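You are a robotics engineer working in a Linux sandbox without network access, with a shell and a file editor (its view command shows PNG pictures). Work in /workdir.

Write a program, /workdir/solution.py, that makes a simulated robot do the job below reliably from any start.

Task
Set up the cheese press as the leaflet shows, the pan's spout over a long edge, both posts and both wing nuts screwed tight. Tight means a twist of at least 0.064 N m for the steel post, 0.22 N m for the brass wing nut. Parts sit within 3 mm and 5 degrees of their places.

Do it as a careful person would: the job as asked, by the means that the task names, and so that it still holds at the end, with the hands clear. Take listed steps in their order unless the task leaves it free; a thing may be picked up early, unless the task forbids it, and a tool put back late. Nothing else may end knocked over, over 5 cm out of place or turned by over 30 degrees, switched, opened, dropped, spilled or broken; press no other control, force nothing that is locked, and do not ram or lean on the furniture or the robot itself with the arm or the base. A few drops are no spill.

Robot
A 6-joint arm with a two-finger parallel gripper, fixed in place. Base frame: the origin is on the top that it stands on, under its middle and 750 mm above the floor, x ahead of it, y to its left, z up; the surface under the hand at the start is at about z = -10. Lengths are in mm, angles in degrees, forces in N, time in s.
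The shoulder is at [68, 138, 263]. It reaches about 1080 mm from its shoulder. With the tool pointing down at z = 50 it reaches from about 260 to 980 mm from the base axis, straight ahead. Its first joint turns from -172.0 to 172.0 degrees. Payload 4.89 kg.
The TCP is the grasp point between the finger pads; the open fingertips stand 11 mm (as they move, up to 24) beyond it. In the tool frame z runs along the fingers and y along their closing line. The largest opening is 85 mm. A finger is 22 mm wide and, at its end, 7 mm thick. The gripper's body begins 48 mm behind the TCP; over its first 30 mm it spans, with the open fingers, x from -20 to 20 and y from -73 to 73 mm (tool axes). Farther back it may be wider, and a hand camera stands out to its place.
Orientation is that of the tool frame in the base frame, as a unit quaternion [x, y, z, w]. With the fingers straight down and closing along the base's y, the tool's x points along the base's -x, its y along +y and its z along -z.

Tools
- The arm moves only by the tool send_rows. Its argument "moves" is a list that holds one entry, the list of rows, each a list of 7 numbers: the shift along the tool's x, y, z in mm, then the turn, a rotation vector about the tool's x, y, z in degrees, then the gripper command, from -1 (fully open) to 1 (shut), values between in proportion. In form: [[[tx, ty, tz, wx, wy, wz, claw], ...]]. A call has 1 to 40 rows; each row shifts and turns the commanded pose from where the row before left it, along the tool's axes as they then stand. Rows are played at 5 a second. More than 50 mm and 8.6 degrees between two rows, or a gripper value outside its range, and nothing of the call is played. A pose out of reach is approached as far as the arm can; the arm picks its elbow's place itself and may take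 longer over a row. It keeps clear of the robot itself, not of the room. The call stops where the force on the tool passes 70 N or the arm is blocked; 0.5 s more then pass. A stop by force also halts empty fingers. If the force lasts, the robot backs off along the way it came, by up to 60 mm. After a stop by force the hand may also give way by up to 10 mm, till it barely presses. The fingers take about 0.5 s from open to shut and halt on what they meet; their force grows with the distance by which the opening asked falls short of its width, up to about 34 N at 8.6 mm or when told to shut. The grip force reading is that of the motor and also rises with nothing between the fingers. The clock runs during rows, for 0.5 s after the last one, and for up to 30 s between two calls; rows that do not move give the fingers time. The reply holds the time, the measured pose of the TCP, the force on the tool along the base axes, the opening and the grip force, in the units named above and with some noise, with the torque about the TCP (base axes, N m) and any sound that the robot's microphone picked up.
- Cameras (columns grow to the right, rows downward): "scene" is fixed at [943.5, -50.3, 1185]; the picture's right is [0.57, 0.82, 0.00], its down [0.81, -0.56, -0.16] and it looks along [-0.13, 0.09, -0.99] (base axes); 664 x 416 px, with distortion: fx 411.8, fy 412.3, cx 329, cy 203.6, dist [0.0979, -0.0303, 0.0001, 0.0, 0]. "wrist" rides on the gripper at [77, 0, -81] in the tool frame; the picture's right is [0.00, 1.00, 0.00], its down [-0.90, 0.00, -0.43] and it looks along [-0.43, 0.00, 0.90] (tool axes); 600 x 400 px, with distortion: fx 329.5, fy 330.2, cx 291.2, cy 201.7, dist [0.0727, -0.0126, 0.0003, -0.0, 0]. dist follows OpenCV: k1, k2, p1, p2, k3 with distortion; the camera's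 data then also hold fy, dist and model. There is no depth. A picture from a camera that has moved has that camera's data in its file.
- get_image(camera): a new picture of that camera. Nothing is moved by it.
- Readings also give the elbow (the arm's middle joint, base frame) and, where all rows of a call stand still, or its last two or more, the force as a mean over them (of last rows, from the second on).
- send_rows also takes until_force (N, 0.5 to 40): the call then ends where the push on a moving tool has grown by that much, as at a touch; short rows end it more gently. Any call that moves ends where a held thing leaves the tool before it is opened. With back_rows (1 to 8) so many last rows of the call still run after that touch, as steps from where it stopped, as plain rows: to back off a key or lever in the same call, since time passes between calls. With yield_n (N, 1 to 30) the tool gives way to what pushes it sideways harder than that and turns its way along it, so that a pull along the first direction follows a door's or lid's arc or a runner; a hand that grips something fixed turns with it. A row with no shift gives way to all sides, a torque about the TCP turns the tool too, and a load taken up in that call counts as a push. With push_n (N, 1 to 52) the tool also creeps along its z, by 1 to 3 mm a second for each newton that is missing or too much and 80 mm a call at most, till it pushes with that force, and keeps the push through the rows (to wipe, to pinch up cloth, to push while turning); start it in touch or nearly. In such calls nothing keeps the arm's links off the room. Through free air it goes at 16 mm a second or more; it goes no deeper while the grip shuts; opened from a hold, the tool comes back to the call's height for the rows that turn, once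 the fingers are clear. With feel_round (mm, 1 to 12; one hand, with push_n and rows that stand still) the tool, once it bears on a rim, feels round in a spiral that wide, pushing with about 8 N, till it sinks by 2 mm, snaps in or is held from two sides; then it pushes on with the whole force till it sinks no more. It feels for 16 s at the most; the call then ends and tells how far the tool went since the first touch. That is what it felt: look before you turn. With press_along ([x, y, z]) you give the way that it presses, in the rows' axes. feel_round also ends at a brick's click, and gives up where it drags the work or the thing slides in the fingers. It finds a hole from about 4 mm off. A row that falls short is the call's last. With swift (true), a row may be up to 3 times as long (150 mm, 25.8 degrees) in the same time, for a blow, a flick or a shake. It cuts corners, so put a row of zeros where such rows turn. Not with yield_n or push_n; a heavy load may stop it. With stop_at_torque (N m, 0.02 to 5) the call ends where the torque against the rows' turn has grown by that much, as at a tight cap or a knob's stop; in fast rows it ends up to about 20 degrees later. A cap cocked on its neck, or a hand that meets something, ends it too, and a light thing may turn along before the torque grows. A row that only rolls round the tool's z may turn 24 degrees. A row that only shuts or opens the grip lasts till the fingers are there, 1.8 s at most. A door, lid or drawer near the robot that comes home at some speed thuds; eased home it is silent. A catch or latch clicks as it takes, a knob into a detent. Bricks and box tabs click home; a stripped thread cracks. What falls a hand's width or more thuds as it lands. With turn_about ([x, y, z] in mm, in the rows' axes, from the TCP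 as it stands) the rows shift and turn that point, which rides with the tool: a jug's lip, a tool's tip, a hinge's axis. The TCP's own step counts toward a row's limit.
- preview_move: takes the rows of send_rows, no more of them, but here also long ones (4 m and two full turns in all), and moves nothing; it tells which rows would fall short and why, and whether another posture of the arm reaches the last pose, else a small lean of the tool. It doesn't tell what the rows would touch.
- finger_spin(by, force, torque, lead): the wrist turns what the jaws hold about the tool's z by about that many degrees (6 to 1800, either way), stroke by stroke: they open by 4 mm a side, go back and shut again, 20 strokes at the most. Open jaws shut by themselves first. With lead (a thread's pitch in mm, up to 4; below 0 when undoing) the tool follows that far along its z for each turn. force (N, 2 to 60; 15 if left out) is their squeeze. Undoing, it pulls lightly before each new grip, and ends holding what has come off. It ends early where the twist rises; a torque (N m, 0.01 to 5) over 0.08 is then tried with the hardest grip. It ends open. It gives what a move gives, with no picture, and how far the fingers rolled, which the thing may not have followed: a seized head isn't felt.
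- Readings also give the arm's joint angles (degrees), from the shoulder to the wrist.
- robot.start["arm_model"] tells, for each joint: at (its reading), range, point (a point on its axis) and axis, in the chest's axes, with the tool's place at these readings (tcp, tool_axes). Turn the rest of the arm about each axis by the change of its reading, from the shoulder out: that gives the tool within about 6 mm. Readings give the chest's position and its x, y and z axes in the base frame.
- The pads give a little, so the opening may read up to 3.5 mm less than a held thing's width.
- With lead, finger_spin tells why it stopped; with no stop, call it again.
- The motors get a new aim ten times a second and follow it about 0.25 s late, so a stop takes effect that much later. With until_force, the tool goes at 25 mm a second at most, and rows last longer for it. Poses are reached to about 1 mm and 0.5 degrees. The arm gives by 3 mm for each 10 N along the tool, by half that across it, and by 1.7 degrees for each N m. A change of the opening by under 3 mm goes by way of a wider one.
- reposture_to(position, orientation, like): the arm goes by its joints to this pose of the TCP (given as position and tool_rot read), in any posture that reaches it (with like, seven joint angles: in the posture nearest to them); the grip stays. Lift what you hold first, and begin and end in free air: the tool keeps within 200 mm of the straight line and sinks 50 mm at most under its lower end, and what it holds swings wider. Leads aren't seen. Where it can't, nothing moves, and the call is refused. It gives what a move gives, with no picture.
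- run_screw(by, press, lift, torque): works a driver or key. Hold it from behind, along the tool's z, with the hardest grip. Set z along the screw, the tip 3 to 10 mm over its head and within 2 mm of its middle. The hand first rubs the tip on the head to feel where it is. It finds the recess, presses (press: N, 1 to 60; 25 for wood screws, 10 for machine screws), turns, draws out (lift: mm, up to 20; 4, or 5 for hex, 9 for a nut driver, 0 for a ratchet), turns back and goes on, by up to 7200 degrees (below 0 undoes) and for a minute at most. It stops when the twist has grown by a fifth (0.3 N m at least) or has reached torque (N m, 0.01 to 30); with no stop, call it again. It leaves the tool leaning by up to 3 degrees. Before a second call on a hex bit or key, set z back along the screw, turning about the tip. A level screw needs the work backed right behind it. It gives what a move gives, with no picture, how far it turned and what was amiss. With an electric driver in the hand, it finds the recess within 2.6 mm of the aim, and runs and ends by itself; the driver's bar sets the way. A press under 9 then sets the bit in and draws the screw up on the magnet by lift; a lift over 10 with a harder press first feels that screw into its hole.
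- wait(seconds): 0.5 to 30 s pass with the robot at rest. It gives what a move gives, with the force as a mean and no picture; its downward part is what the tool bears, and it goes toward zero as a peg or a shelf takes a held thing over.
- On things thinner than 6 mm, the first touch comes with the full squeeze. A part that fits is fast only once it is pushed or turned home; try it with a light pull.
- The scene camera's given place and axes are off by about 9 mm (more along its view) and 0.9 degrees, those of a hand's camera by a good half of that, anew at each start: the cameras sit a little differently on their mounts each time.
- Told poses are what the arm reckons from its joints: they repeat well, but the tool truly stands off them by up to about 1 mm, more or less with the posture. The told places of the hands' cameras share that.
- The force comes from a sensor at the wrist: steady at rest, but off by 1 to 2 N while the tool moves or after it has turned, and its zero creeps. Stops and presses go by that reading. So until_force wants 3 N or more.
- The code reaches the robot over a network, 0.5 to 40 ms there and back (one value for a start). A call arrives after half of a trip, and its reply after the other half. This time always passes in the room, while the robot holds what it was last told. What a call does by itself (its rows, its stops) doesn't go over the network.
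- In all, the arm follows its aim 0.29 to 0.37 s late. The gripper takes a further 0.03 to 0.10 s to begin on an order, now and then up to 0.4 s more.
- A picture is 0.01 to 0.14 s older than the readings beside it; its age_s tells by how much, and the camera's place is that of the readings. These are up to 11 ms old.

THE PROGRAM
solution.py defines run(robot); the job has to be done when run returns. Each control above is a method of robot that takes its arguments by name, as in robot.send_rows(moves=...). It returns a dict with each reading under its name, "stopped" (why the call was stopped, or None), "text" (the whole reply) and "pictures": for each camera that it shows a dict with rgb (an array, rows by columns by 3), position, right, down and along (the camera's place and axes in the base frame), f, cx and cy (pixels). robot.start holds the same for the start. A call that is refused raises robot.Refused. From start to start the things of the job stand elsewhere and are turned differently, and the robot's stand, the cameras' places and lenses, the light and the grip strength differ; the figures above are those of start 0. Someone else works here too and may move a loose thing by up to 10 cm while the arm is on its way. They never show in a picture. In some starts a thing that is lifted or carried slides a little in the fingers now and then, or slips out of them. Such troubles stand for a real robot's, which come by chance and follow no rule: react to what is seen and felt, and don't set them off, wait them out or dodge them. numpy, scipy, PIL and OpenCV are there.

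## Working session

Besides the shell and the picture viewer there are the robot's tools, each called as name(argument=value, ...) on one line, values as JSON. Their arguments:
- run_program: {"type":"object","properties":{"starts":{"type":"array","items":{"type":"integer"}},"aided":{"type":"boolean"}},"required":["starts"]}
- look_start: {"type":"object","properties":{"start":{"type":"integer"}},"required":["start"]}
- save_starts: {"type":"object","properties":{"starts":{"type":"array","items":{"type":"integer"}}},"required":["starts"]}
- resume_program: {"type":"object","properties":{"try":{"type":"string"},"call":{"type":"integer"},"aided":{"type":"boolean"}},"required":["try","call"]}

Start 0 reads:
time_s: 0.0
position: [446.7, 111.2, 262.8]
tool_rot: [0.0, 1.0, 0.0, 0.0]
contact_force: [0.0, 0.0, 0.0]
torque: [0.0, 0.0, 0.0]
opening: 85.3
finger_force: 0.0
joint angles: [-3.5, -9.5, 0.0, 126.4, 116.9, 90.0, -3.5]
elbow: [-10.1, 10.8, 681.9]
chest position: [0.0, 0.0, 263.0]
chest axes: [[1.0, 0.0004, 0.0], [-0.0004, 1.0, 0.0], [0.0, 0.0, 1.0]]
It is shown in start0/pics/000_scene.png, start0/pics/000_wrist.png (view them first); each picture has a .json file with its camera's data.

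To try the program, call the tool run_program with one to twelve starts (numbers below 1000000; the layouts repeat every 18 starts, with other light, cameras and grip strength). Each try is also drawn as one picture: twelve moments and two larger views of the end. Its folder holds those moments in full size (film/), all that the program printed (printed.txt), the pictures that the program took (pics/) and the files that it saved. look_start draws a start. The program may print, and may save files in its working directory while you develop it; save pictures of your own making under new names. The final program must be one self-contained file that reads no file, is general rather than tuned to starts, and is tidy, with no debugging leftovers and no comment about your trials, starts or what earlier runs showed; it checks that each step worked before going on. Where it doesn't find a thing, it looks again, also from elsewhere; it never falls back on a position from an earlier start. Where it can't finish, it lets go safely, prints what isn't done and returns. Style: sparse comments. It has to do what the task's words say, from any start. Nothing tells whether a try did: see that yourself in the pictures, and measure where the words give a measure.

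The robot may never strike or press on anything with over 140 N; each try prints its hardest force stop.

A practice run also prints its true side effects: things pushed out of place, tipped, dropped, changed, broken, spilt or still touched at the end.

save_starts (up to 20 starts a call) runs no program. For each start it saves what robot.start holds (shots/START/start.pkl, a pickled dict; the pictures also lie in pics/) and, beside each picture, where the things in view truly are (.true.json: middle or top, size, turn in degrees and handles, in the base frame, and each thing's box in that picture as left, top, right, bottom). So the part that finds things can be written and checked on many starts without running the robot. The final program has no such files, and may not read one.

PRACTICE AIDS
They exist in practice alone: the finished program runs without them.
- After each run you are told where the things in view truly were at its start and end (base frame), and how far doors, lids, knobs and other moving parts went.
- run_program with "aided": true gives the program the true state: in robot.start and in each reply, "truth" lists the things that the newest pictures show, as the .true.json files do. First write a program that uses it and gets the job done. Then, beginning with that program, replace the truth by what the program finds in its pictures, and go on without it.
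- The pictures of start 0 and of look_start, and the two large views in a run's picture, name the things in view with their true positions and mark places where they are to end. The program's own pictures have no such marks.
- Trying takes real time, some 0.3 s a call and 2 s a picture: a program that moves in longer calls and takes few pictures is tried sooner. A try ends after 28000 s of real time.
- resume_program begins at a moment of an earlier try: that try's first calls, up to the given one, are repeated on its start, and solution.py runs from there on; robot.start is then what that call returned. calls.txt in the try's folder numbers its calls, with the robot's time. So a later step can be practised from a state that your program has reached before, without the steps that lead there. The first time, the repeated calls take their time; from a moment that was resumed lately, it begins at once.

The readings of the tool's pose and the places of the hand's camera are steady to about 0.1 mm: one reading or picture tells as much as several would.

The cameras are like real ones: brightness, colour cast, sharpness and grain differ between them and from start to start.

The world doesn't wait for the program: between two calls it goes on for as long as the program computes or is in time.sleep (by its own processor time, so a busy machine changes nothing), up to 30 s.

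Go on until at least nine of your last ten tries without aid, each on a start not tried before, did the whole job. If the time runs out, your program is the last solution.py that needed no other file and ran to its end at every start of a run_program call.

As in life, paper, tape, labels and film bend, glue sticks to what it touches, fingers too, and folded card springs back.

```bash
cd /workdir; ls -laR . | head -50; cat start0/pics/*.json; nproc; free -g; python3 -c "import cv2,scipy,numpy;print(cv2.__version__,scipy.__version__,numpy.__version__)"
```

```text
.:
total 16
drwxr-xr-x  4 agent agent 4096 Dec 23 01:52 .
drwxr-xr-x 22 root  root  4096 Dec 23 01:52 ..
drwxr-xr-x  2 agent agent 4096 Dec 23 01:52 pics
drwxr-xr-x  3 agent agent 4096 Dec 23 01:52 start0

./pics:
total 8
drwxr-xr-x 2 agent agent 4096 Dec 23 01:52 .
drwxr-xr-x 4 agent agent 4096 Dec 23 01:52 ..

./start0:
total 12
drwxr-xr-x 3 agent agent 4096 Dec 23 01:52 .
drwxr-xr-x 4 agent agent 4096 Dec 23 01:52 ..
drwxr-xr-x 2 agent agent 4096 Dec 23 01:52 pics

./start0/pics:
total 748
drwxr-xr-x 2 agent agent   4096 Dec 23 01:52 .
drwxr-xr-x 3 agent agent   4096 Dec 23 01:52 ..
-rw-r--r-- 1 agent agent    269 Jan  1  1970 000_scene.json
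-rw-r--r-- 1 agent agent 440735 Jan  1  1970 000_scene.png
-rw-r--r-- 1 agent agent    266 Jan  1  1970 000_wrist.json
-rw-r--r-- 1 agent agent 303930 Jan  1  1970 000_wrist.png
{"position": [943.5, -50.3, 1185.0], "right": [0.567, 0.8237, 0.0], "down": [0.8134, -0.5599, -0.1579], "along": [-0.1301, 0.0895, -0.9875], "f": 411.8, "cx": 329.0, "cy": 203.6, "fy": 412.3, "dist": [0.0979, -0.0303, 0.0001, 0.0, 0], "model": "radial", "age_s": 0.022}{"position": [370.6, 109.7, 344.7], "right": [0.0, 1.0, -0.0003], "down": [0.9028, 0.0001, 0.4302], "along": [0.4302, -0.0003, -0.9028], "f": 329.5, "cx": 291.2, "cy": 201.7, "fy": 330.2, "dist": [0.0727, -0.0126, 0.0003, -0.0, 0], "model": "radial", "age_s": 0.017}2
               total        used        free      shared  buff/cache   available
Mem:               3           0           3           0           0           3
Swap:              0           0           0
4.12.0 1.16.1 2.3.5
```

View /workdir/start0/pics/000_scene.png

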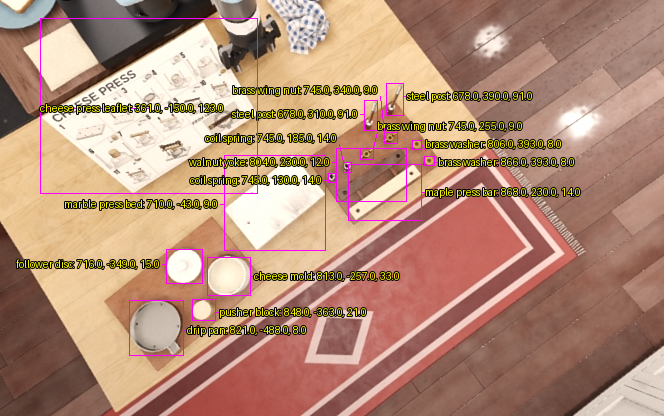

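View /workdir/start0/pics/000_wrist.png

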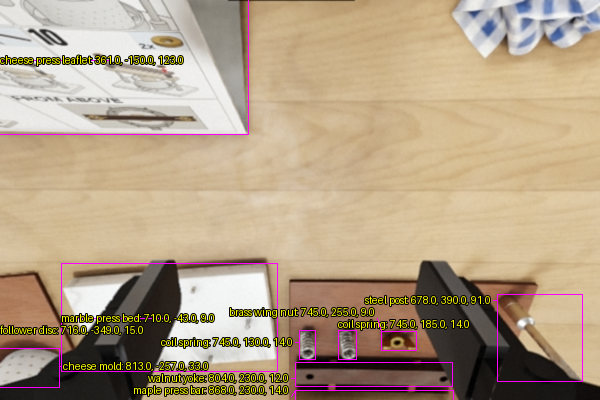

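save_starts(starts=[0,1,2,3,4,5,6,7,8,9,10,11,12,13,14,15,16,17])

```text
shots/0: start.pkl, pics/000_scene.true.json, pics/000_wrist.true.json
shots/1: start.pkl, pics/000_scene.true.json, pics/000_wrist.true.json
shots/2: start.pkl, pics/000_scene.true.json, pics/000_wrist.true.json
shots/3: start.pkl, pics/000_scene.true.json, pics/000_wrist.true.json
shots/4: start.pkl, pics/000_scene.true.json, pics/000_wrist.true.json
shots/5: start.pkl, pics/000_scene.true.json, pics/000_wrist.true.json
shots/6: start.pkl, pics/000_scene.true.json, pics/000_wrist.true.json
shots/7: start.pkl, pics/000_scene.true.json, pics/000_wrist.true.json
shots/8: start.pkl, pics/000_scene.true.json, pics/000_wrist.true.json
shots/9: start.pkl, pics/000_scene.true.json, pics/000_wrist.true.json
shots/10: start.pkl, pics/000_scene.true.json, pics/000_wrist.true.json
shots/11: start.pkl, pics/000_scene.true.json, pics/000_wrist.true.json
shots/12: start.pkl, pics/000_scene.true.json, pics/000_wrist.true.json
shots/13: start.pkl, pics/000_scene.true.json, pics/000_wrist.true.json
shots/14: start.pkl, pics/000_scene.true.json, pics/000_wrist.true.json
shots/15: start.pkl, pics/000_scene.true.json, pics/000_wrist.true.json
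shots/16: start.pkl, pics/000_scene.true.json, pics/000_wrist.true.json
shots/17: start.pkl, pics/000_scene.true.json, pics/000_wrist.true.json
```

```bash
cd /workdir; ls -R shots/0; cat shots/0/pics/000_scene.true.json; echo; python3 -c "
import pickle
d=pickle.load(open('shots/0/start.pkl','rb'))
for k,v in d.items():
    if k=='pictures':
        for c,p in v.items():
            print(c,{a:(b if a!='rgb' else b.shape) for a,b in p.items()})
    else: print(k,repr(v))
"
```

```text
shots/0:
pics
start.pkl

shots/0/pics:
000_scene.json
000_scene.png
000_scene.true.json
000_wrist.json
000_wrist.png
000_wrist.true.json
{"time_s": 0.0, "things": [{"name": "marble press bed", "centre": [710.0, -43.0, 9.0], "size": [250.0, 150.0, 38.0], "yaw": 95.0, "tilt": 0, "foot_top_z": [-10.0, 28.0], "box": [224, 155, 325, 250]}, {"name": "drip pan", "centre": [821.0, -488.0, 8.0], "size": [130.0, 153.0, 20.0], "yaw": 95.0, "tilt": 0, "foot_top_z": [-2.0, 18.0], "box": [129, 300, 183, 355]}, {"name": "cheese mold", "centre": [813.0, -257.0, 33.0], "size": [100.0, 100.0, 70.0], "yaw": 95.0, "tilt": 0, "foot_top_z": [-2.0, 68.0], "box": [207, 257, 250, 295]}, {"name": "follower disc", "centre": [716.0, -349.0, 15.0], "size": [92.0, 92.0, 34.0], "yaw": 95.0, "tilt": 0, "foot_top_z": [-2.0, 32.0], "box": [166, 249, 202, 283]}, {"name": "pusher block", "centre": [848.0, -363.0, 21.0], "size": [48.0, 48.0, 45.0], "yaw": 95.0, "tilt": 0, "foot_top_z": [-2.0, 43.0], "box": [192, 299, 215, 320]}, {"name": "maple press bar", "centre": [868.0, 230.0, 14.0], "size": [230.0, 36.0, 16.0], "yaw": 90.0, "tilt": 0, "foot_top_z": [6.0, 22.0], "box": [348, 164, 421, 220]}, {"name": "coil spring", "centre": [745.0, 130.0, 14.0], "size": [20.0, 20.0, 32.0], "yaw": 90.0, "tilt": 0, "foot_top_z": [-2.0, 30.0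], "box": [328, 173, 335, 182]}, {"name": "coil spring", "centre": [745.0, 185.0, 14.0], "size": [20.0, 20.0, 32.0], "yaw": 90.0, "tilt": 0, "foot_top_z": [-2.0, 30.0], "box": [343, 162, 351, 172]}, {"name": "walnut yoke", "centre": [804.0, 230.0, 12.0], "size": [230.0, 30.0, 12.0], "yaw": 90.0, "tilt": 0, "foot_top_z": [6.0, 18.0], "box": [336, 148, 406, 201]}, {"name": "brass washer", "centre": [866.0, 393.0, 8.0], "size": [26.0, 26.0, 5.0], "yaw": 90.0, "tilt": 0, "foot_top_z": [5.0, 10.0], "box": [424, 156, 434, 165]}, {"name": "brass washer", "centre": [806.0, 393.0, 8.0], "size": [26.0, 26.0, 5.0], "yaw": 90.0, "tilt": 0, "foot_top_z": [5.0, 10.0], "box": [412, 140, 421, 149]}, {"name": "steel post", "centre": [678.0, 310.0, 91.0], "size": [20.0, 20.0, 185.0], "yaw": 90.0, "tilt": 0, "foot_top_z": [-2.0, 183.0], "box": [364, 100, 377, 130]}, {"name": "brass wing nut", "centre": [745.0, 255.0, 9.0], "size": [45.0, 19.0, 22.0], "yaw": 90.0, "tilt": 0, "foot_top_z": [-2.0, 20.0], "box": [360, 148, 373, 159]}, {"name": "steel post", "centre": [678.0, 390.0, 91.0], "size": [20.0, 20.0, 185.0], "yaw": 90.0, "tilt": 0, "foot_top_z": [-2.0, 183.0], "box": [386, 83, 403, 115]}, {"name": "brass wing nut", "centre": [745.0, 340.0, 9.0], "size": [45.0, 19.0, 22.0], "yaw": 90.0, "tilt": 0, "foot_top_z": [-2.0, 20.0], "box": [384, 132, 397, 143]}, {"name": "cheese press leaflet", "centre": [361.0, -150.0, 123.0], "size": [420.0, 193.0, 265.0], "yaw": 90.0, "tilt": 0, "foot_top_z": [-10.0, 255.0], "box": [40, 18, 257, 193]}]}
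stopped None
text 'time_s: 0.0\nposition: [446.7, 111.2, 262.8]\ntool_rot: [0.0, 1.0, 0.0, 0.0]\ncontact_force: [0.0, 0.0, 0.0]\ntorque: [0.0, 0.0, 0.0]\nopening: 85.3\nfinger_force: 0.0\njoint angles: [-3.5, -9.5, 0.0, 126.4, 116.9, 90.0, -3.5]\nelbow: [-10.1, 10.8, 681.9]\nchest position: [0.0, 0.0, 263.0]\nchest axes: [[1.0, 0.0004, 0.0], [-0.0004, 1.0, 0.0], [0.0, 0.0, 1.0]]'
time_s 0.0
position [446.7, 111.2, 262.8]
tool_rot [0.0, 1.0, 0.0, 0.0]
contact_force [0.0, 0.0, 0.0]
torque [0.0, 0.0, 0.0]
opening 85.3
finger_force 0.0
joint angles [-3.5, -9.5, 0.0, 126.4, 116.9, 90.0, -3.5]
elbow [-10.1, 10.8, 681.9]
chest position [0.0, 0.0, 263.0]
chest axes [[1.0, 0.0004, 0.0], [-0.0004, 1.0, 0.0], [0.0, 0.0, 1.0]]
scene {'position': array([ 943.5,  -50.3, 1185. ]), 'right': array([0.567 , 0.8237, 0.    ]), 'down': array([ 0.8134, -0.5599, -0.1579]), 'along': array([-0.1301,  0.0895, -0.9875]), 'f': 411.8, 'cx': 329.0, 'cy': 203.6, 'fy': 412.3, 'dist': array([ 0.0979, -0.0303,  0.0001,  0.    ,  0.    ]), 'model': 'radial', 'age_s': 0.022, 'rgb': (416, 664, 3)}
wrist {'position': array([370.6, 109.7, 344.7]), 'right': array([ 0.e+00,  1.e+00, -3.e-04]), 'down': array([9.028e-01, 1.000e-04, 4.302e-01]), 'along': array([ 4.302e-01, -3.000e-04, -9.028e-01]), 'f': 329.5, 'cx': 291.2, 'cy': 201.7, 'fy': 330.2, 'dist': array([ 0.0727, -0.0126,  0.0003, -0.    ,  0.    ]), 'model': 'radial', 'age_s': 0.017, 'rgb': (400, 600, 3)}
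arm_model {'at': [-3.48, -9.51, 0.0, 126.4, 116.9, 89.96, -3.49], 'range': [[-170.0, 170.0], [-95.0, 112.0], [0.0, 0.0], [2.0, 164.0], [-66.0, 273.0], [-170.0, 170.0], [-175.0, 175.0]], 'point': [[60.0, 0.0, 0.0], [68.4, 137.7, 0.0], [68.4, 137.7, 0.0], [-9.7, 11.3, 419.2], [339.3, -10.0, 241.9], [347.0, 116.8, 241.9], [446.9, 110.8, 142.0]], 'axis': [[0.0, 0.0, 1.0], [0.0607, 0.9982, 0.0], [0.0, 0.0, 0.0], [0.0607, 0.9982, 0.0], [-0.0607, -0.9982, 0.0], [-0.9982, 0.0607, -0.0003], [0.0003, 0.0007, -1.0]], 'slides': [False, False, False, False, False, False, False], 'tcp': [446.9, 110.9, -0.1], 'tool_axes': [[-1.0, -0.0001, -0.0003], [-0.0001, 1.0, 0.0007], [0.0003, 0.0007, -1.0]]}
```

```bash
cd /workdir; mkdir -p v; python3 -c "
import pickle,cv2,numpy as np
ims=[pickle.load(open(f'shots/{i}/start.pkl','rb'))['pictures']['scene']['rgb'] for i in range(18)]
for k in range(3):
    a=np.vstack([np.hstack(ims[k*6+r*2:k*6+r*2+2]) for r in range(3)])
    cv2.imwrite(f'v/sc{k}.png',a[:,:,::-1])
cv2.imwrite('v/a.png',cv2.resize(ims[0][0:380,20:460,::-1],None,fx=3,fy=3,interpolation=cv2.INTER_CUBIC))
"
```

```text
(no output)
```

View /workdir/v/a.png

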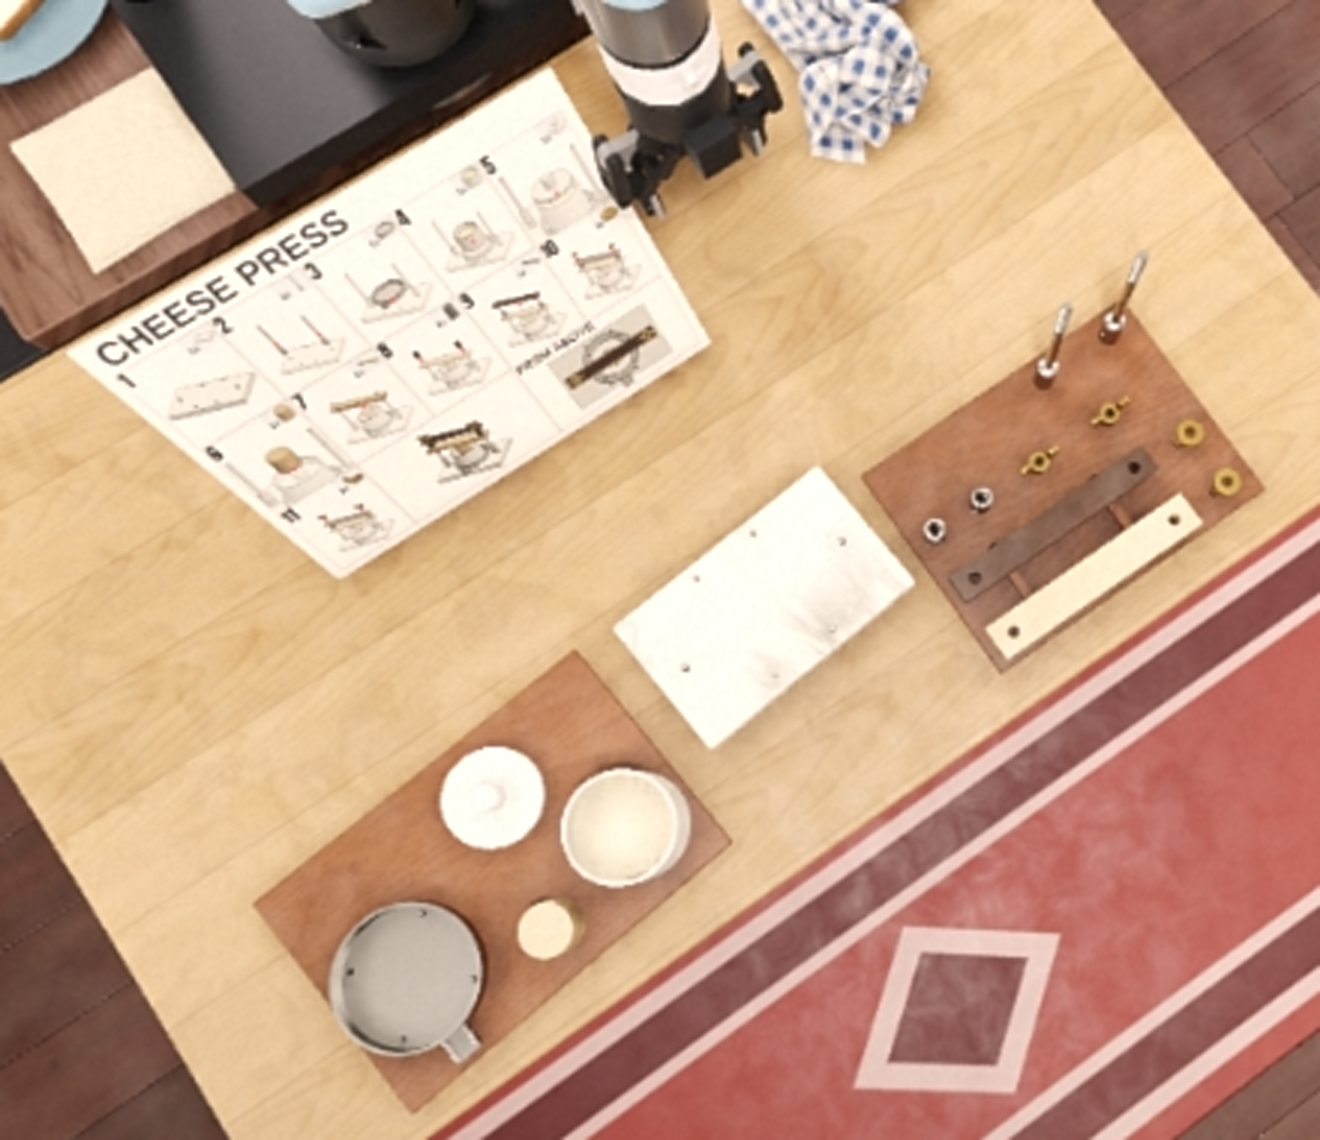

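View /workdir/v/sc0.png

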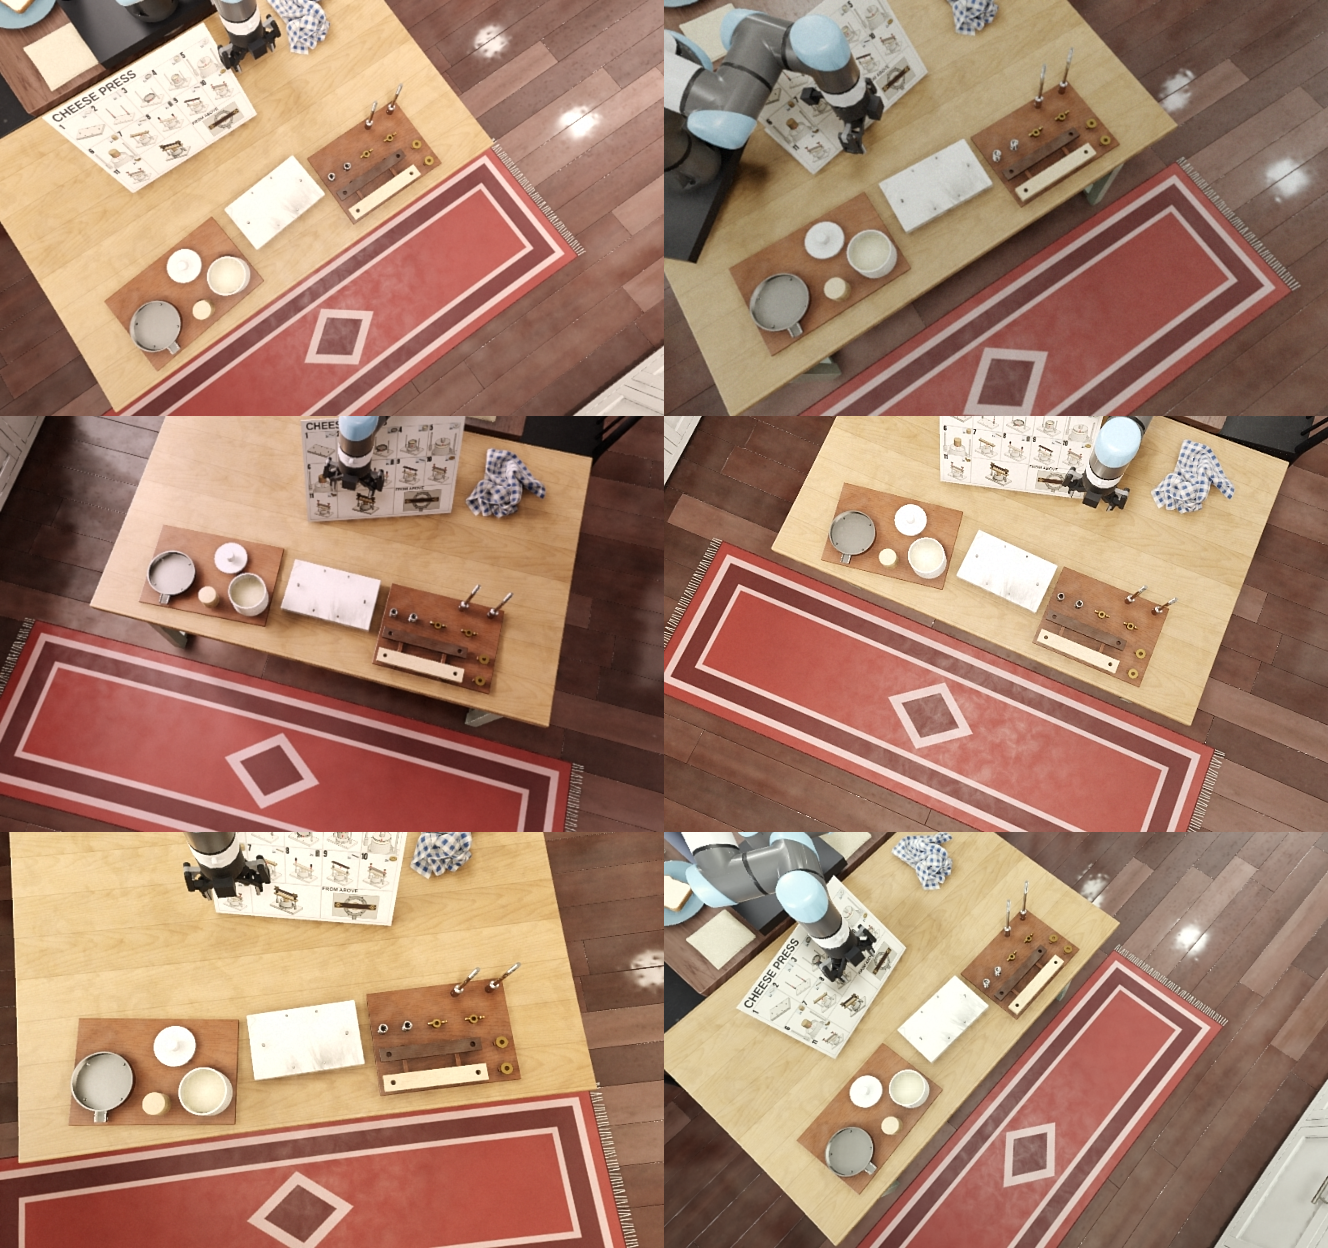

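View /workdir/v/sc1.png

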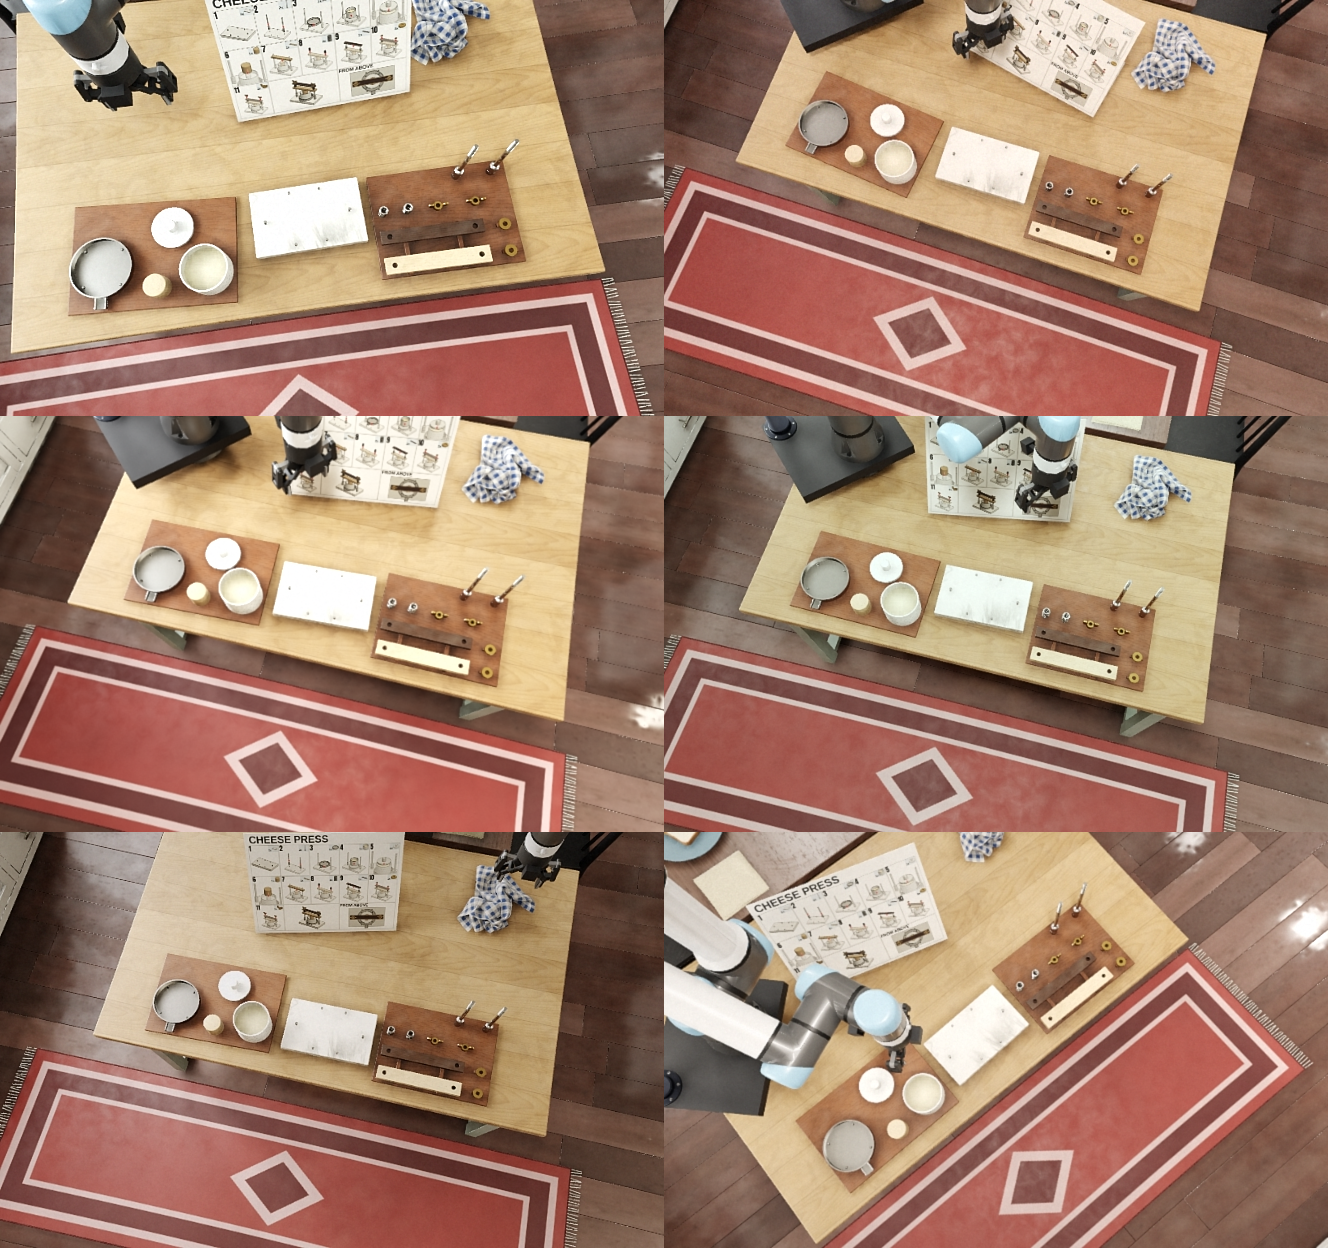

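View /workdir/v/sc2.png

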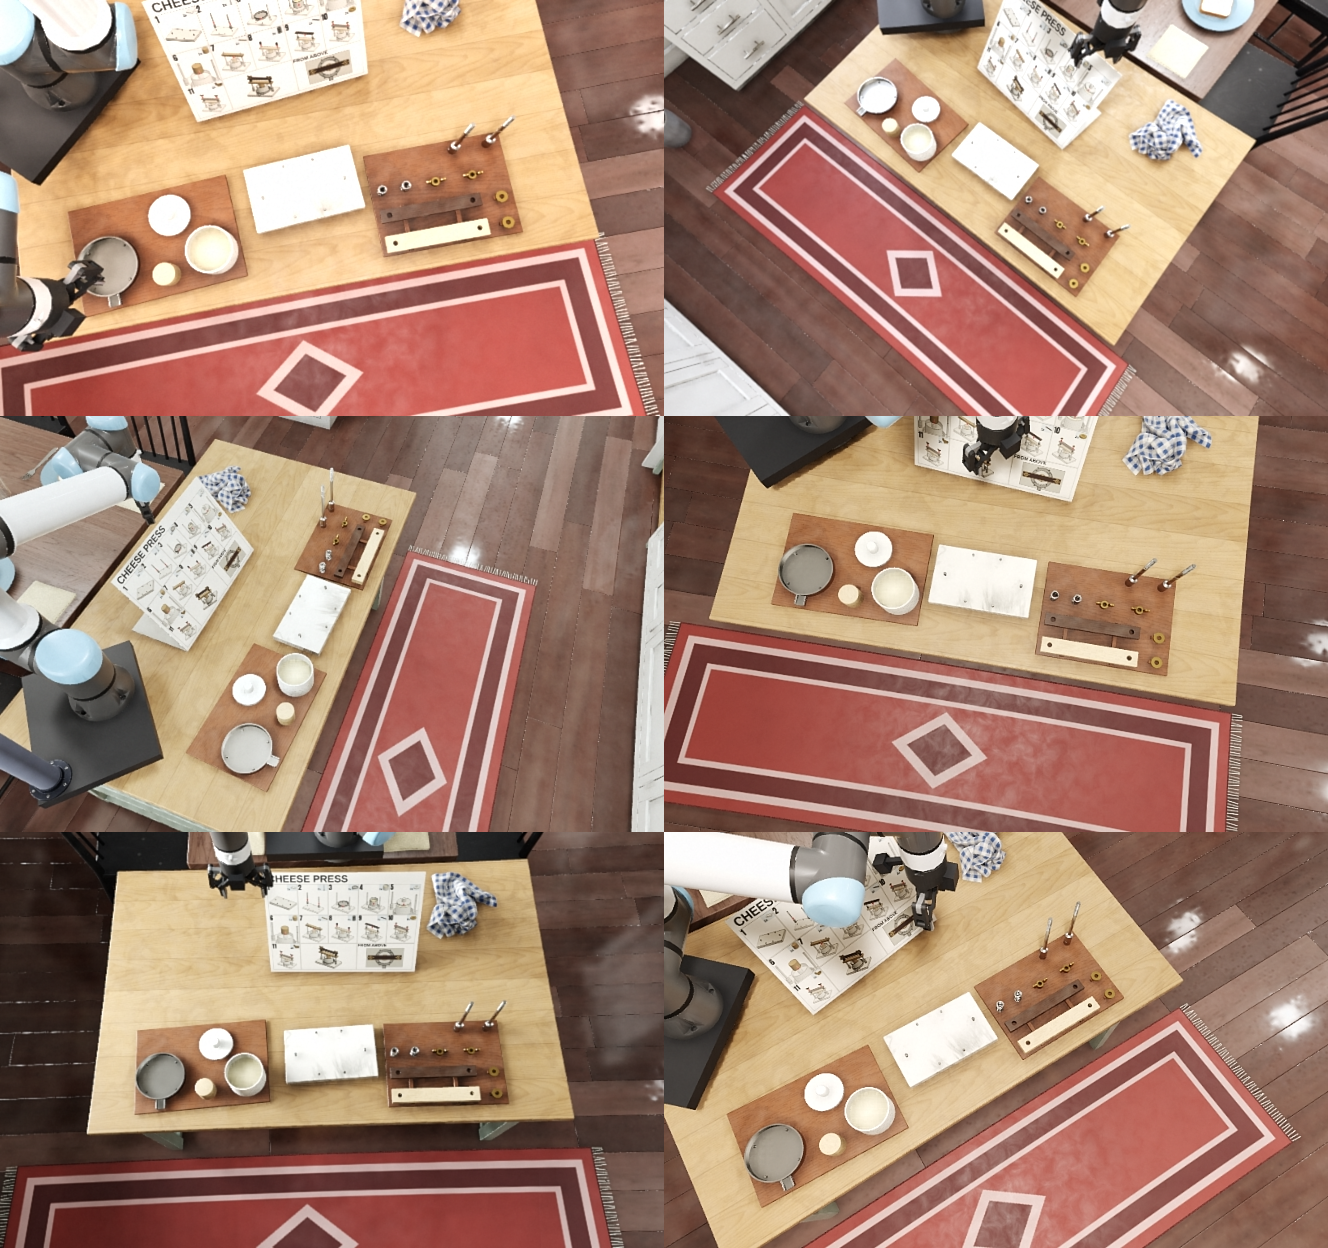

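```bash
cd /workdir; python3 -c "
import json,pickle
for i in range(18):
    d=pickle.load(open(f'shots/{i}/start.pkl','rb'))
    print('==',i,d['position'],d['tool_rot'],d['chest position'],d['joint angles'],d['pictures']['scene']['position'])
    s=''
    for t in json.load(open(f'shots/{i}/pics/000_scene.true.json'))['things']:
        s+=f\"{t['name'].replace('press ','').replace('cheese ','')} {[int(x) for x in t['centre']]} {t['yaw']:.0f}; \".replace(', ',',')
    print(s)
" | head -24; python3 -c "
import json,collections
S=collections.defaultdict(set)
for i in range(18):
    for t in json.load(open(f'/workdir/shots/{i}/pics/000_scene.true.json'))['things']:
        S[t['name']].add((tuple(t['size']),tuple(t['foot_top_z'])))
for k,v in S.items(): print(k,v)
"
```

```text
== 0 [446.7, 111.2, 262.8] [0.0, 1.0, 0.0, 0.0] [0.0, 0.0, 263.0] [-3.5, -9.5, 0.0, 126.4, 116.9, 90.0, -3.5] [ 943.5  -50.3 1185. ]
marble bed [710,-43,9] 95; drip pan [821,-488,8] 95; mold [813,-257,33] 95; follower disc [716,-349,15] 95; pusher block [848,-363,21] 95; maple bar [868,230,14] 90; coil spring [745,130,14] 90; coil spring [745,185,14] 90; walnut yoke [804,230,12] 90; brass washer [866,393,8] 90; brass washer [806,393,8] 90; steel post [678,310,91] 90; brass wing nut [745,255,9] 90; steel post [678,390,91] 90; brass wing nut [745,340,9] 90; leaflet [361,-150,123] 90; 
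== 1 [503.8, 93.4, 269.9] [0.001, 1.0, 0.0, 0.0] [-0.0, -0.0, 263.1] [-5.3, -2.3, 0.0, 119.0, 116.7, 90.0, -5.2] [ 856.4 -316.5 1150.3]
marble bed [622,94,19] 42; drip pan [348,-269,18] 45; mold [522,-117,43] 45; follower disc [389,-100,25] 45; pusher block [462,-211,31] 45; maple bar [918,185,24] 45; coil spring [760,201,24] 45; coil spring [799,240,24] 45; walnut yoke [873,230,22] 45; brass washer [1032,302,18] 45; brass washer [989,344,18] 45; steel post [840,376,101] 45; brass wing nut [849,290,19] 45; steel post [897,433,101] 45; brass wing nut [909,350,19] 45; leaflet [329,294,133] 59; 
== 2 [530.5, -50.8, 243.1] [0.001, 1.0, 0.0, 0.0] [-0.1, 0.1, 262.9] [-22.6, 2.5, 0.0, 118.6, 121.1, 90.0, -22.6] [1232.6   77.9 1506.3]
marble bed [735,-50,9] 90; drip pan [802,-496,8] 93; mold [803,-266,33] 93; follower disc [702,-354,15] 93; pusher block [834,-372,21] 93; maple bar [868,230,14] 90; coil spring [745,130,14] 90; coil spring [745,185,14] 90; walnut yoke [804,230,12] 90; brass washer [866,393,8] 90; brass washer [806,393,8] 90; steel post [678,310,91] 90; brass wing nut [745,255,9] 90; steel post [678,390,91] 90; brass wing nut [745,340,9] 90; leaflet [373,-7,123] 109; 
== 3 [572.3, 97.3, 314.5] [0.0, 1.0, 0.0, 0.0] [0.0, 0.0, 263.0] [-4.1, 4.6, 0.0, 104.8, 109.4, 90.0, -4.1] [1095.1   84.8 1533.1]
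marble bed [733,-39,9] 88; drip pan [815,-486,8] 99; mold [793,-256,33] 99; follower disc [702,-354,15] 99; pusher block [834,-359,21] 99; maple bar [868,230,14] 90; coil spring [745,130,14] 90; coil spring [745,185,14] 90; walnut yoke [804,230,12] 90; brass washer [866,393,8] 90; brass washer [806,393,8] 90; steel post [678,310,91] 90; brass wing nut [745,255,9] 90; steel post [678,390,91] 90; brass wing nut [745,340,9] 90; leaflet [408,-147,123] 105; 
== 4 [488.5, -144.8, 249.0] [0.0, 1.0, 0.0, 0.0] [-0.0, -0.1, 262.8] [-35.9, -0.9, 0.0, 121.0, 120.1, 90.0, -35.9] [ 942.3  -37.3 1153.3]
marble bed [746,-48,9] 91; drip pan [796,-501,8] 83; mold [839,-274,33] 83; follower disc [724,-342,15] 83; pusher block [850,-385,21] 83; maple bar [868,230,14] 90; coil spring [745,130,14] 90; coil spring [745,185,14] 90; walnut yoke [804,230,12] 90; brass washer [866,393,8] 90; brass washer [806,393,8] 90; steel post [678,310,91] 90; brass wing nut [745,255,9] 90; steel post [678,390,91] 90; brass wing nut [745,340,9] 90; leaflet [358,1,123] 79; 
== 5 [544.8, -120.7, 262.9] [-0.001, 1.0, 0.0, -0.001] [0.1, 0.1, 262.9] [-29.6, 4.6, 0.0, 113.0, 117.6, 90.0, -29.6] [1086.6 -213.9 1167.5]
marble bed [719,-42,9] 87; drip pan [803,-499,8] 94; mold [801,-268,33] 94; follower disc [702,-357,15] 94; pusher block [833,-374,21] 94; maple bar [868,230,14] 90; coil spring [745,130,14] 90; coil spring [745,185,14] 90; walnut yoke [804,230,12] 90; brass washer [866,393,8] 90; brass washer [806,393,8] 90; steel post [678,310,91] 90; brass wing nut [745,255,9] 90; steel post [678,390,91] 90; brass wing nut [745,340,9] 90; leaflet [413,-169,123] 104; 
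== 6 [571.5, -294.1, 332.9] [-0.001, 1.0, -0.001, -0.003] [0.1, -0.1, 262.9] [-42.9, 13.2, 0.0, 91.9, 104.9, 90.2, -43.0] [1028.9  -32.  1178.2]
marble bed [733,-40,9] 91; drip pan [797,-496,8] 86; mold [825,-268,33] 86; follower disc [715,-343,15] 86; pusher block [843,-377,21] 86; maple bar [868,230,14] 90; coil spring [745,130,14] 90; coil spring [745,185,14] 90; walnut yoke [804,230,12] 90; brass washer [866,393,8] 90; brass washer [806,393,8] 90; steel post [678,310,91] 90; brass wing nut [745,255,9] 90; steel post [678,390,91] 90; brass wing nut [745,340,9] 90; curd board [767,-386,-6] 86; 
== 7 [429.9, 172.0, 254.8] [0.001, 1.0, 0.0, -0.002] [0.2, -0.1, 263.1] [5.7, -7.9, 0.0, 126.3, 118.2, 90.0, 5.8] [1022.4 -126.3 1453.1]
marble bed [631,83,19] 46; drip pan [337,-269,18] 39; mold [523,-133,43] 39; follower disc [393,-104,25] 39; pusher block [455,-221,31] 39; maple bar [918,185,24] 45; coil spring [760,202,24] 45; coil spring [799,240,24] 45; walnut yoke [873,231,22] 45; brass washer [1032,302,18] 45; brass washer [989,344,18] 45; steel post [840,376,101] 45; brass wing nut [849,290,19] 45; steel post [897,433,101] 45; brass wing nut [909,350,19] 45; leaflet [408,378,133] 33; 
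== 8 [476.8, 120.8, 268.9] [0.0, 1.0, -0.001, -0.001] [-0.1, -0.1, 263.0] [-1.7, -5.1, 0.0, 121.6, 116.5, 90.1, -1.8] [1019.1 -149.3 1136.6]
marble bed [649,66,19] 48; drip pan [370,-277,18] 47; mold [536,-118,43] 47; follower disc [403,-107,25] 47; pusher block [481,-214,31] 47; maple bar [918,185,24] 45; coil spring [760,201,24] 45; coil spring [799,240,24] 45; walnut yoke [873,230,22] 45; brass washer [1032,302,18] 45; brass washer [989,344,18] 45; steel post [840,376,101] 45; brass wing nut [849,290,19] 45; steel post [897,433,101] 45; brass wing nut [909,350,19] 45; leaflet [379,367,133] 52; 
== 9 [610.7, 247.4, 353.9] [0.0, 1.0, 0.0, 0.001] [0.0, 0.1, 263.0] [11.4, 14.2, 0.0, 87.4, 101.8, 90.0, 11.4] [1132.4 -240.  1460.3]
marble bed [632,79,19] 47; drip pan [368,-280,18] 44; mold [543,-129,43] 44; follower disc [411,-111,25] 44; pusher block [482,-223,31] 44; maple bar [918,185,24] 45; coil spring [760,202,24] 45; coil spring [799,240,24] 45; walnut yoke [873,231,22] 45; brass washer [1032,302,18] 45; brass washer [989,344,18] 45; steel post [840,376,101] 45; brass wing nut [849,290,19] 45; steel post [897,433,101] 45; brass wing nut [909,350,19] 45; leaflet [351,306,133] 55; 
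== 10 [352.7, 360.0, 238.8] [0.002, 1.0, 0.001, -0.001] [0.0, 0.1, 263.1] [34.0, 1.5, 0.0, 120.3, 121.8, 89.9, 34.2] [1204.6   62.2 1512.9]Traceback (most recent call last):
  File "<string>", line 8, in <module>
    s+=f"{t['name'].replace('press ','').replace('cheese ','')} {[int(x) for x in t['centre']]} {t['yaw']:.0f}; ".replace(', ',',')
                                                                                                 ~^^^^^^^
KeyError: 'yaw'
Traceback (most recent call last):
  File "<string>", line 6, in <module>
    S[t['name']].add((tuple(t['size']),tuple(t['foot_top_z'])))
                            ~^^^^^^^^
KeyError: 'size'
```

```bash
cd /workdir; python3 -c "
import json,pickle,collections
S=collections.defaultdict(set)
for i in range(18):
    d=pickle.load(open(f'shots/{i}/start.pkl','rb'))
    s=''
    T=json.load(open(f'shots/{i}/pics/000_scene.true.json'))['things']
    T2=json.load(open(f'shots/{i}/pics/000_wrist.true.json'))['things']
    for t in T+T2:
        if 'yaw' not in t: print(i,t); continue
        S[t['name']].add((tuple(t['size']),tuple(t['foot_top_z'])))
    for t in T:
        if any(k in t['name'] for k in ['bed','pan','maple','leaflet','board']):
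            s+=f\"{t['name'].replace('press ','').replace('cheese ','')} {[int(x) for x in t['centre']]} {t['yaw']:.0f}; \".replace(', ',',')
    w=d['pictures']['wrist']
    print(i,d['position'],s, w['rgb'].shape,w['f'],(w['position']-d['position']).round(1),w['along'].round(2))
for k,v in S.items(): print(k,v)
"
```

```text
0 [446.7, 111.2, 262.8] marble bed [710,-43,9] 95; drip pan [821,-488,8] 95; maple bar [868,230,14] 90; leaflet [361,-150,123] 90;  (400, 600, 3) 329.5 [-76.1  -1.5  81.9] [ 0.43 -0.   -0.9 ]
1 [503.8, 93.4, 269.9] marble bed [622,94,19] 42; drip pan [348,-269,18] 45; maple bar [918,185,24] 45; leaflet [329,294,133] 59;  (400, 600, 3) 329.5 [-76.2   1.1  81.6] [ 0.43  0.   -0.9 ]
2 [530.5, -50.8, 243.1] marble bed [735,-50,9] 90; drip pan [802,-496,8] 93; maple bar [868,230,14] 90; leaflet [373,-7,123] 109;  (400, 600, 3) 329.5 [-75.9   1.   81.8] [ 0.43 -0.   -0.9 ]
3 [572.3, 97.3, 314.5] marble bed [733,-39,9] 88; drip pan [815,-486,8] 99; maple bar [868,230,14] 90; leaflet [408,-147,123] 105;  (400, 600, 3) 329.5 [-75.4   0.   81.7] [ 0.43 -0.   -0.9 ]
4 [488.5, -144.8, 249.0] marble bed [746,-48,9] 91; drip pan [796,-501,8] 83; maple bar [868,230,14] 90; leaflet [358,1,123] 79;  (400, 600, 3) 329.5 [-77.7   0.3  81.9] [ 0.43  0.   -0.9 ]
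5 [544.8, -120.7, 262.9] marble bed [719,-42,9] 87; drip pan [803,-499,8] 94; maple bar [868,230,14] 90; leaflet [413,-169,123] 104;  (400, 600, 3) 329.5 [-77.7   0.5  81.8] [ 0.43  0.   -0.9 ]
6 [571.5, -294.1, 332.9] marble bed [733,-40,9] 91; drip pan [797,-496,8] 86; maple bar [868,230,14] 90; curd board [767,-386,-6] 86;  (400, 600, 3) 329.5 [-77.4   0.1  82.2] [ 0.43  0.   -0.9 ]
7 [429.9, 172.0, 254.8] marble bed [631,83,19] 46; drip pan [337,-269,18] 39; maple bar [918,185,24] 45; leaflet [408,378,133] 33;  (400, 600, 3) 329.5 [-75.5  -0.3  82.1] [ 0.43 -0.   -0.9 ]
8 [476.8, 120.8, 268.9] marble bed [649,66,19] 48; drip pan [370,-277,18] 47; maple bar [918,185,24] 45; leaflet [379,367,133] 52;  (400, 600, 3) 329.5 [-75.1  -0.5  79.6] [ 0.43 -0.   -0.9 ]
9 [610.7, 247.4, 353.9] marble bed [632,79,19] 47; drip pan [368,-280,18] 44; maple bar [918,185,24] 45; leaflet [351,306,133] 55;  (400, 600, 3) 329.5 [-78.3   0.2  81.7] [ 0.43  0.   -0.9 ]
10 {'name': 'gingham napkin', 'centre': [291.0, 347.0, 10.0], 'corners': [[171.0, 285.0, -3.0], [348.0, 255.0, -8.0], [360.0, 386.0, -7.0], [244.0, 467.0, -5.0]], 'top_z': 55.0, 'own_corners': [[385.0, 295.0, -9.0], [348.0, 393.0, -9.0], [285.0, 472.0, -9.0], [173.0, 292.0, -8.0]], 'lies_open': 0.23, 'box': [457, 32, 536, 102]}
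10 {'name': 'gingham napkin', 'centre': [291.0, 347.0, 10.0], 'corners': [[171.0, 285.0, -3.0], [348.0, 255.0, -8.0], [360.0, 386.0, -7.0], [244.0, 467.0, -5.0]], 'top_z': 55.0, 'own_corners': [[385.0, 295.0, -9.0], [348.0, 393.0, -9.0], [285.0, 472.0, -9.0], [173.0, 292.0, -8.0]], 'lies_open': 0.23, 'box': [177, -1, 416, 157]}
10 [352.7, 360.0, 238.8] marble bed [783,-39,9] 91; drip pan [805,-482,8] 92; maple bar [868,230,14] 90;  (400, 600, 3) 329.5 [-78.   -0.5  82.2] [ 0.43 -0.   -0.9 ]
11 [509.9, -29.6, 268.0] marble bed [656,57,19] 48; drip pan [370,-276,18] 46; maple bar [918,185,24] 45; curd board [419,-173,4] 46;  (400, 600, 3) 329.5 [-77.    1.   81.8] [ 0.43 -0.   -0.9 ]
12 [469.3, -296.3, 324.8] marble bed [611,106,19] 48; drip pan [366,-287,18] 49; maple bar [918,185,24] 45; curd board [410,-182,4] 49;  (400, 600, 3) 329.5 [-75.7   0.4  82. ] [ 0.43  0.   -0.9 ]
13 [504.1, 370.3, 346.0] marble bed [612,111,19] 46; drip pan [347,-267,18] 40; maple bar [918,185,24] 45; leaflet [369,291,133] 37;  (400, 600, 3) 329.5 [-76.4  -1.7  82. ] [ 0.43  0.   -0.9 ]
14 [318.9, 382.3, 296.5] marble bed [664,56,19] 43; drip pan [350,-270,18] 41; maple bar [918,185,24] 45; leaflet [366,305,133] 43;  (400, 600, 3) 329.5 [-77.7  -1.5  81.8] [ 0.43  0.   -0.9 ]
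15 [480.3, 221.9, 247.5] marble bed [626,81,19] 45; drip pan [361,-264,18] 46; maple bar [918,185,24] 45; leaflet [361,329,133] 40;  (400, 600, 3) 329.5 [-77.4  -0.5  80.9] [ 0.43  0.   -0.9 ]
16 [429.2, -241.7, 317.1] marble bed [741,-46,9] 92; drip pan [802,-504,8] 94; maple bar [868,230,14] 90; leaflet [389,1,123] 88;  (400, 600, 3) 329.5 [-77.6  -1.   81.6] [ 0.43  0.   -0.9 ]
17 [610.2, 250.1, 353.1] marble bed [632,85,19] 43; drip pan [342,-276,18] 42; maple bar [918,185,24] 45; leaflet [332,305,133] 56;  (400, 600, 3) 329.5 [-77.3   0.9  82. ] [ 0.43  0.   -0.9 ]
marble press bed {((250.0, 150.0, 38.0), (-10.0, 28.0)), ((250.0, 150.0, 38.0), (0.0, 38.0))}
drip pan {((130.0, 153.0, 20.0), (8.0, 28.0)), ((130.0, 153.0, 20.0), (-2.0, 18.0))}
cheese mold {((100.0, 100.0, 70.0), (8.0, 78.0)), ((100.0, 100.0, 70.0), (-2.0, 68.0))}
follower disc {((92.0, 92.0, 34.0), (8.0, 42.0)), ((92.0, 92.0, 34.0), (-2.0, 32.0))}
pusher block {((48.0, 48.0, 45.0), (8.0, 53.0)), ((48.0, 48.0, 45.0), (-2.0, 43.0))}
maple press bar {((230.0, 36.0, 16.0), (6.0, 22.0)), ((230.0, 36.0, 16.0), (16.0, 32.0))}
coil spring {((20.0, 20.0, 32.0), (-2.0, 30.0)), ((20.0, 20.0, 32.0), (8.0, 40.0))}
walnut yoke {((230.0, 30.0, 12.0), (6.0, 18.0)), ((230.0, 30.0, 12.0), (16.0, 28.0))}
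brass washer {((26.0, 26.0, 5.0), (5.0, 10.0)), ((26.0, 26.0, 5.0), (15.0, 20.0))}
steel post {((20.0, 20.0, 185.0), (-2.0, 183.0)), ((20.0, 20.0, 185.0), (8.0, 193.0))}
brass wing nut {((45.0, 19.0, 22.0), (-2.0, 20.0)), ((45.0, 19.0, 22.0), (8.0, 30.0))}
cheese press leaflet {((420.0, 193.0, 265.0), (0.0, 265.0)), ((420.0, 193.0, 265.0), (-10.0, 255.0))}
curd board {((360.0, 240.0, 8.0), (0.0, 8.0)), ((360.0, 240.0, 8.0), (-10.0, -2.0))}
```

```bash
cd /workdir; cat > solution.py <<'EOF'
import numpy as np, pickle
from scipy.spatial.transform import Rotation as Rot
DOWN=np.diag([-1.,1,-1])
def ori(yaw,pitch=0):
    return Rot.from_euler('z',yaw,degrees=True).as_matrix()@DOWN@Rot.from_euler('y',pitch,degrees=True).as_matrix()
class A:
    def __init__(s,r): s.r=r; s.l=r.start; s.n=0
    def pose(s): return np.array(s.l['position']),Rot.from_quat(s.l['tool_rot']).as_matrix()
    def go(s,p,R,claw=-1):
        p0,R0=s.pose(); p=np.array(p,float)
        w=Rot.from_matrix(R0.T@R).as_rotvec(degrees=True)
        n=int(max(1,np.ceil(np.linalg.norm(p-p0)/40),np.ceil(np.linalg.norm(w)/8)))
        rows=[];Rc=R0
        for i in range(n):
            rows.append([*(Rc.T@(p-p0)/n),*(w/n),claw]); Rc=Rc@Rot.from_rotvec(w/n,degrees=True).as_matrix()
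        s.l=s.r.send_rows(moves=[[list(map(float,r)) for r in rows]])
        print('go',p,s.l['position'],s.l['joint angles'],s.l['stopped'],s.l['time_s'],list(s.l.get('pictures',{})))
    def pic(s):
        o=s.r.get_image(camera='wrist'); pickle.dump(o,open(f'p{s.n}.pkl','wb')); s.n+=1
        return o
def run(robot):
    a=A(robot)
    print([m for m in dir(robot) if not m.startswith('_')])
    a.go([600,100,330],ori(90))
    print(a.l['text'])
    a.go([560,-50,300],ori(150))
    for y in (-40,-150,-260):
        a.go([480,y,230],ori(175,-30)); o=a.pic()
    print(o['text'])
    for y in (-260,-150,-40):
        a.go([540,y,110],ori(175,-30)); a.pic()
    a.go([600,-50,330],ori(90))
    a.go([700,-43,260],ori(0))
    for p in ([700,-43,130],[800,-488,130],[800,-257,160],[720,-349,130],[850,-363,130],[730,160,110],[830,230,130],[830,370,110]):
        a.go(p,ori(0)); a.pic()
    a.go([830,370,260],ori(0))
    a.go([600,350,260],ori(0)); a.pic()
    a.go([580,350,160],ori(0,-25)); a.pic()
EOF
```

```text
(no output)
```

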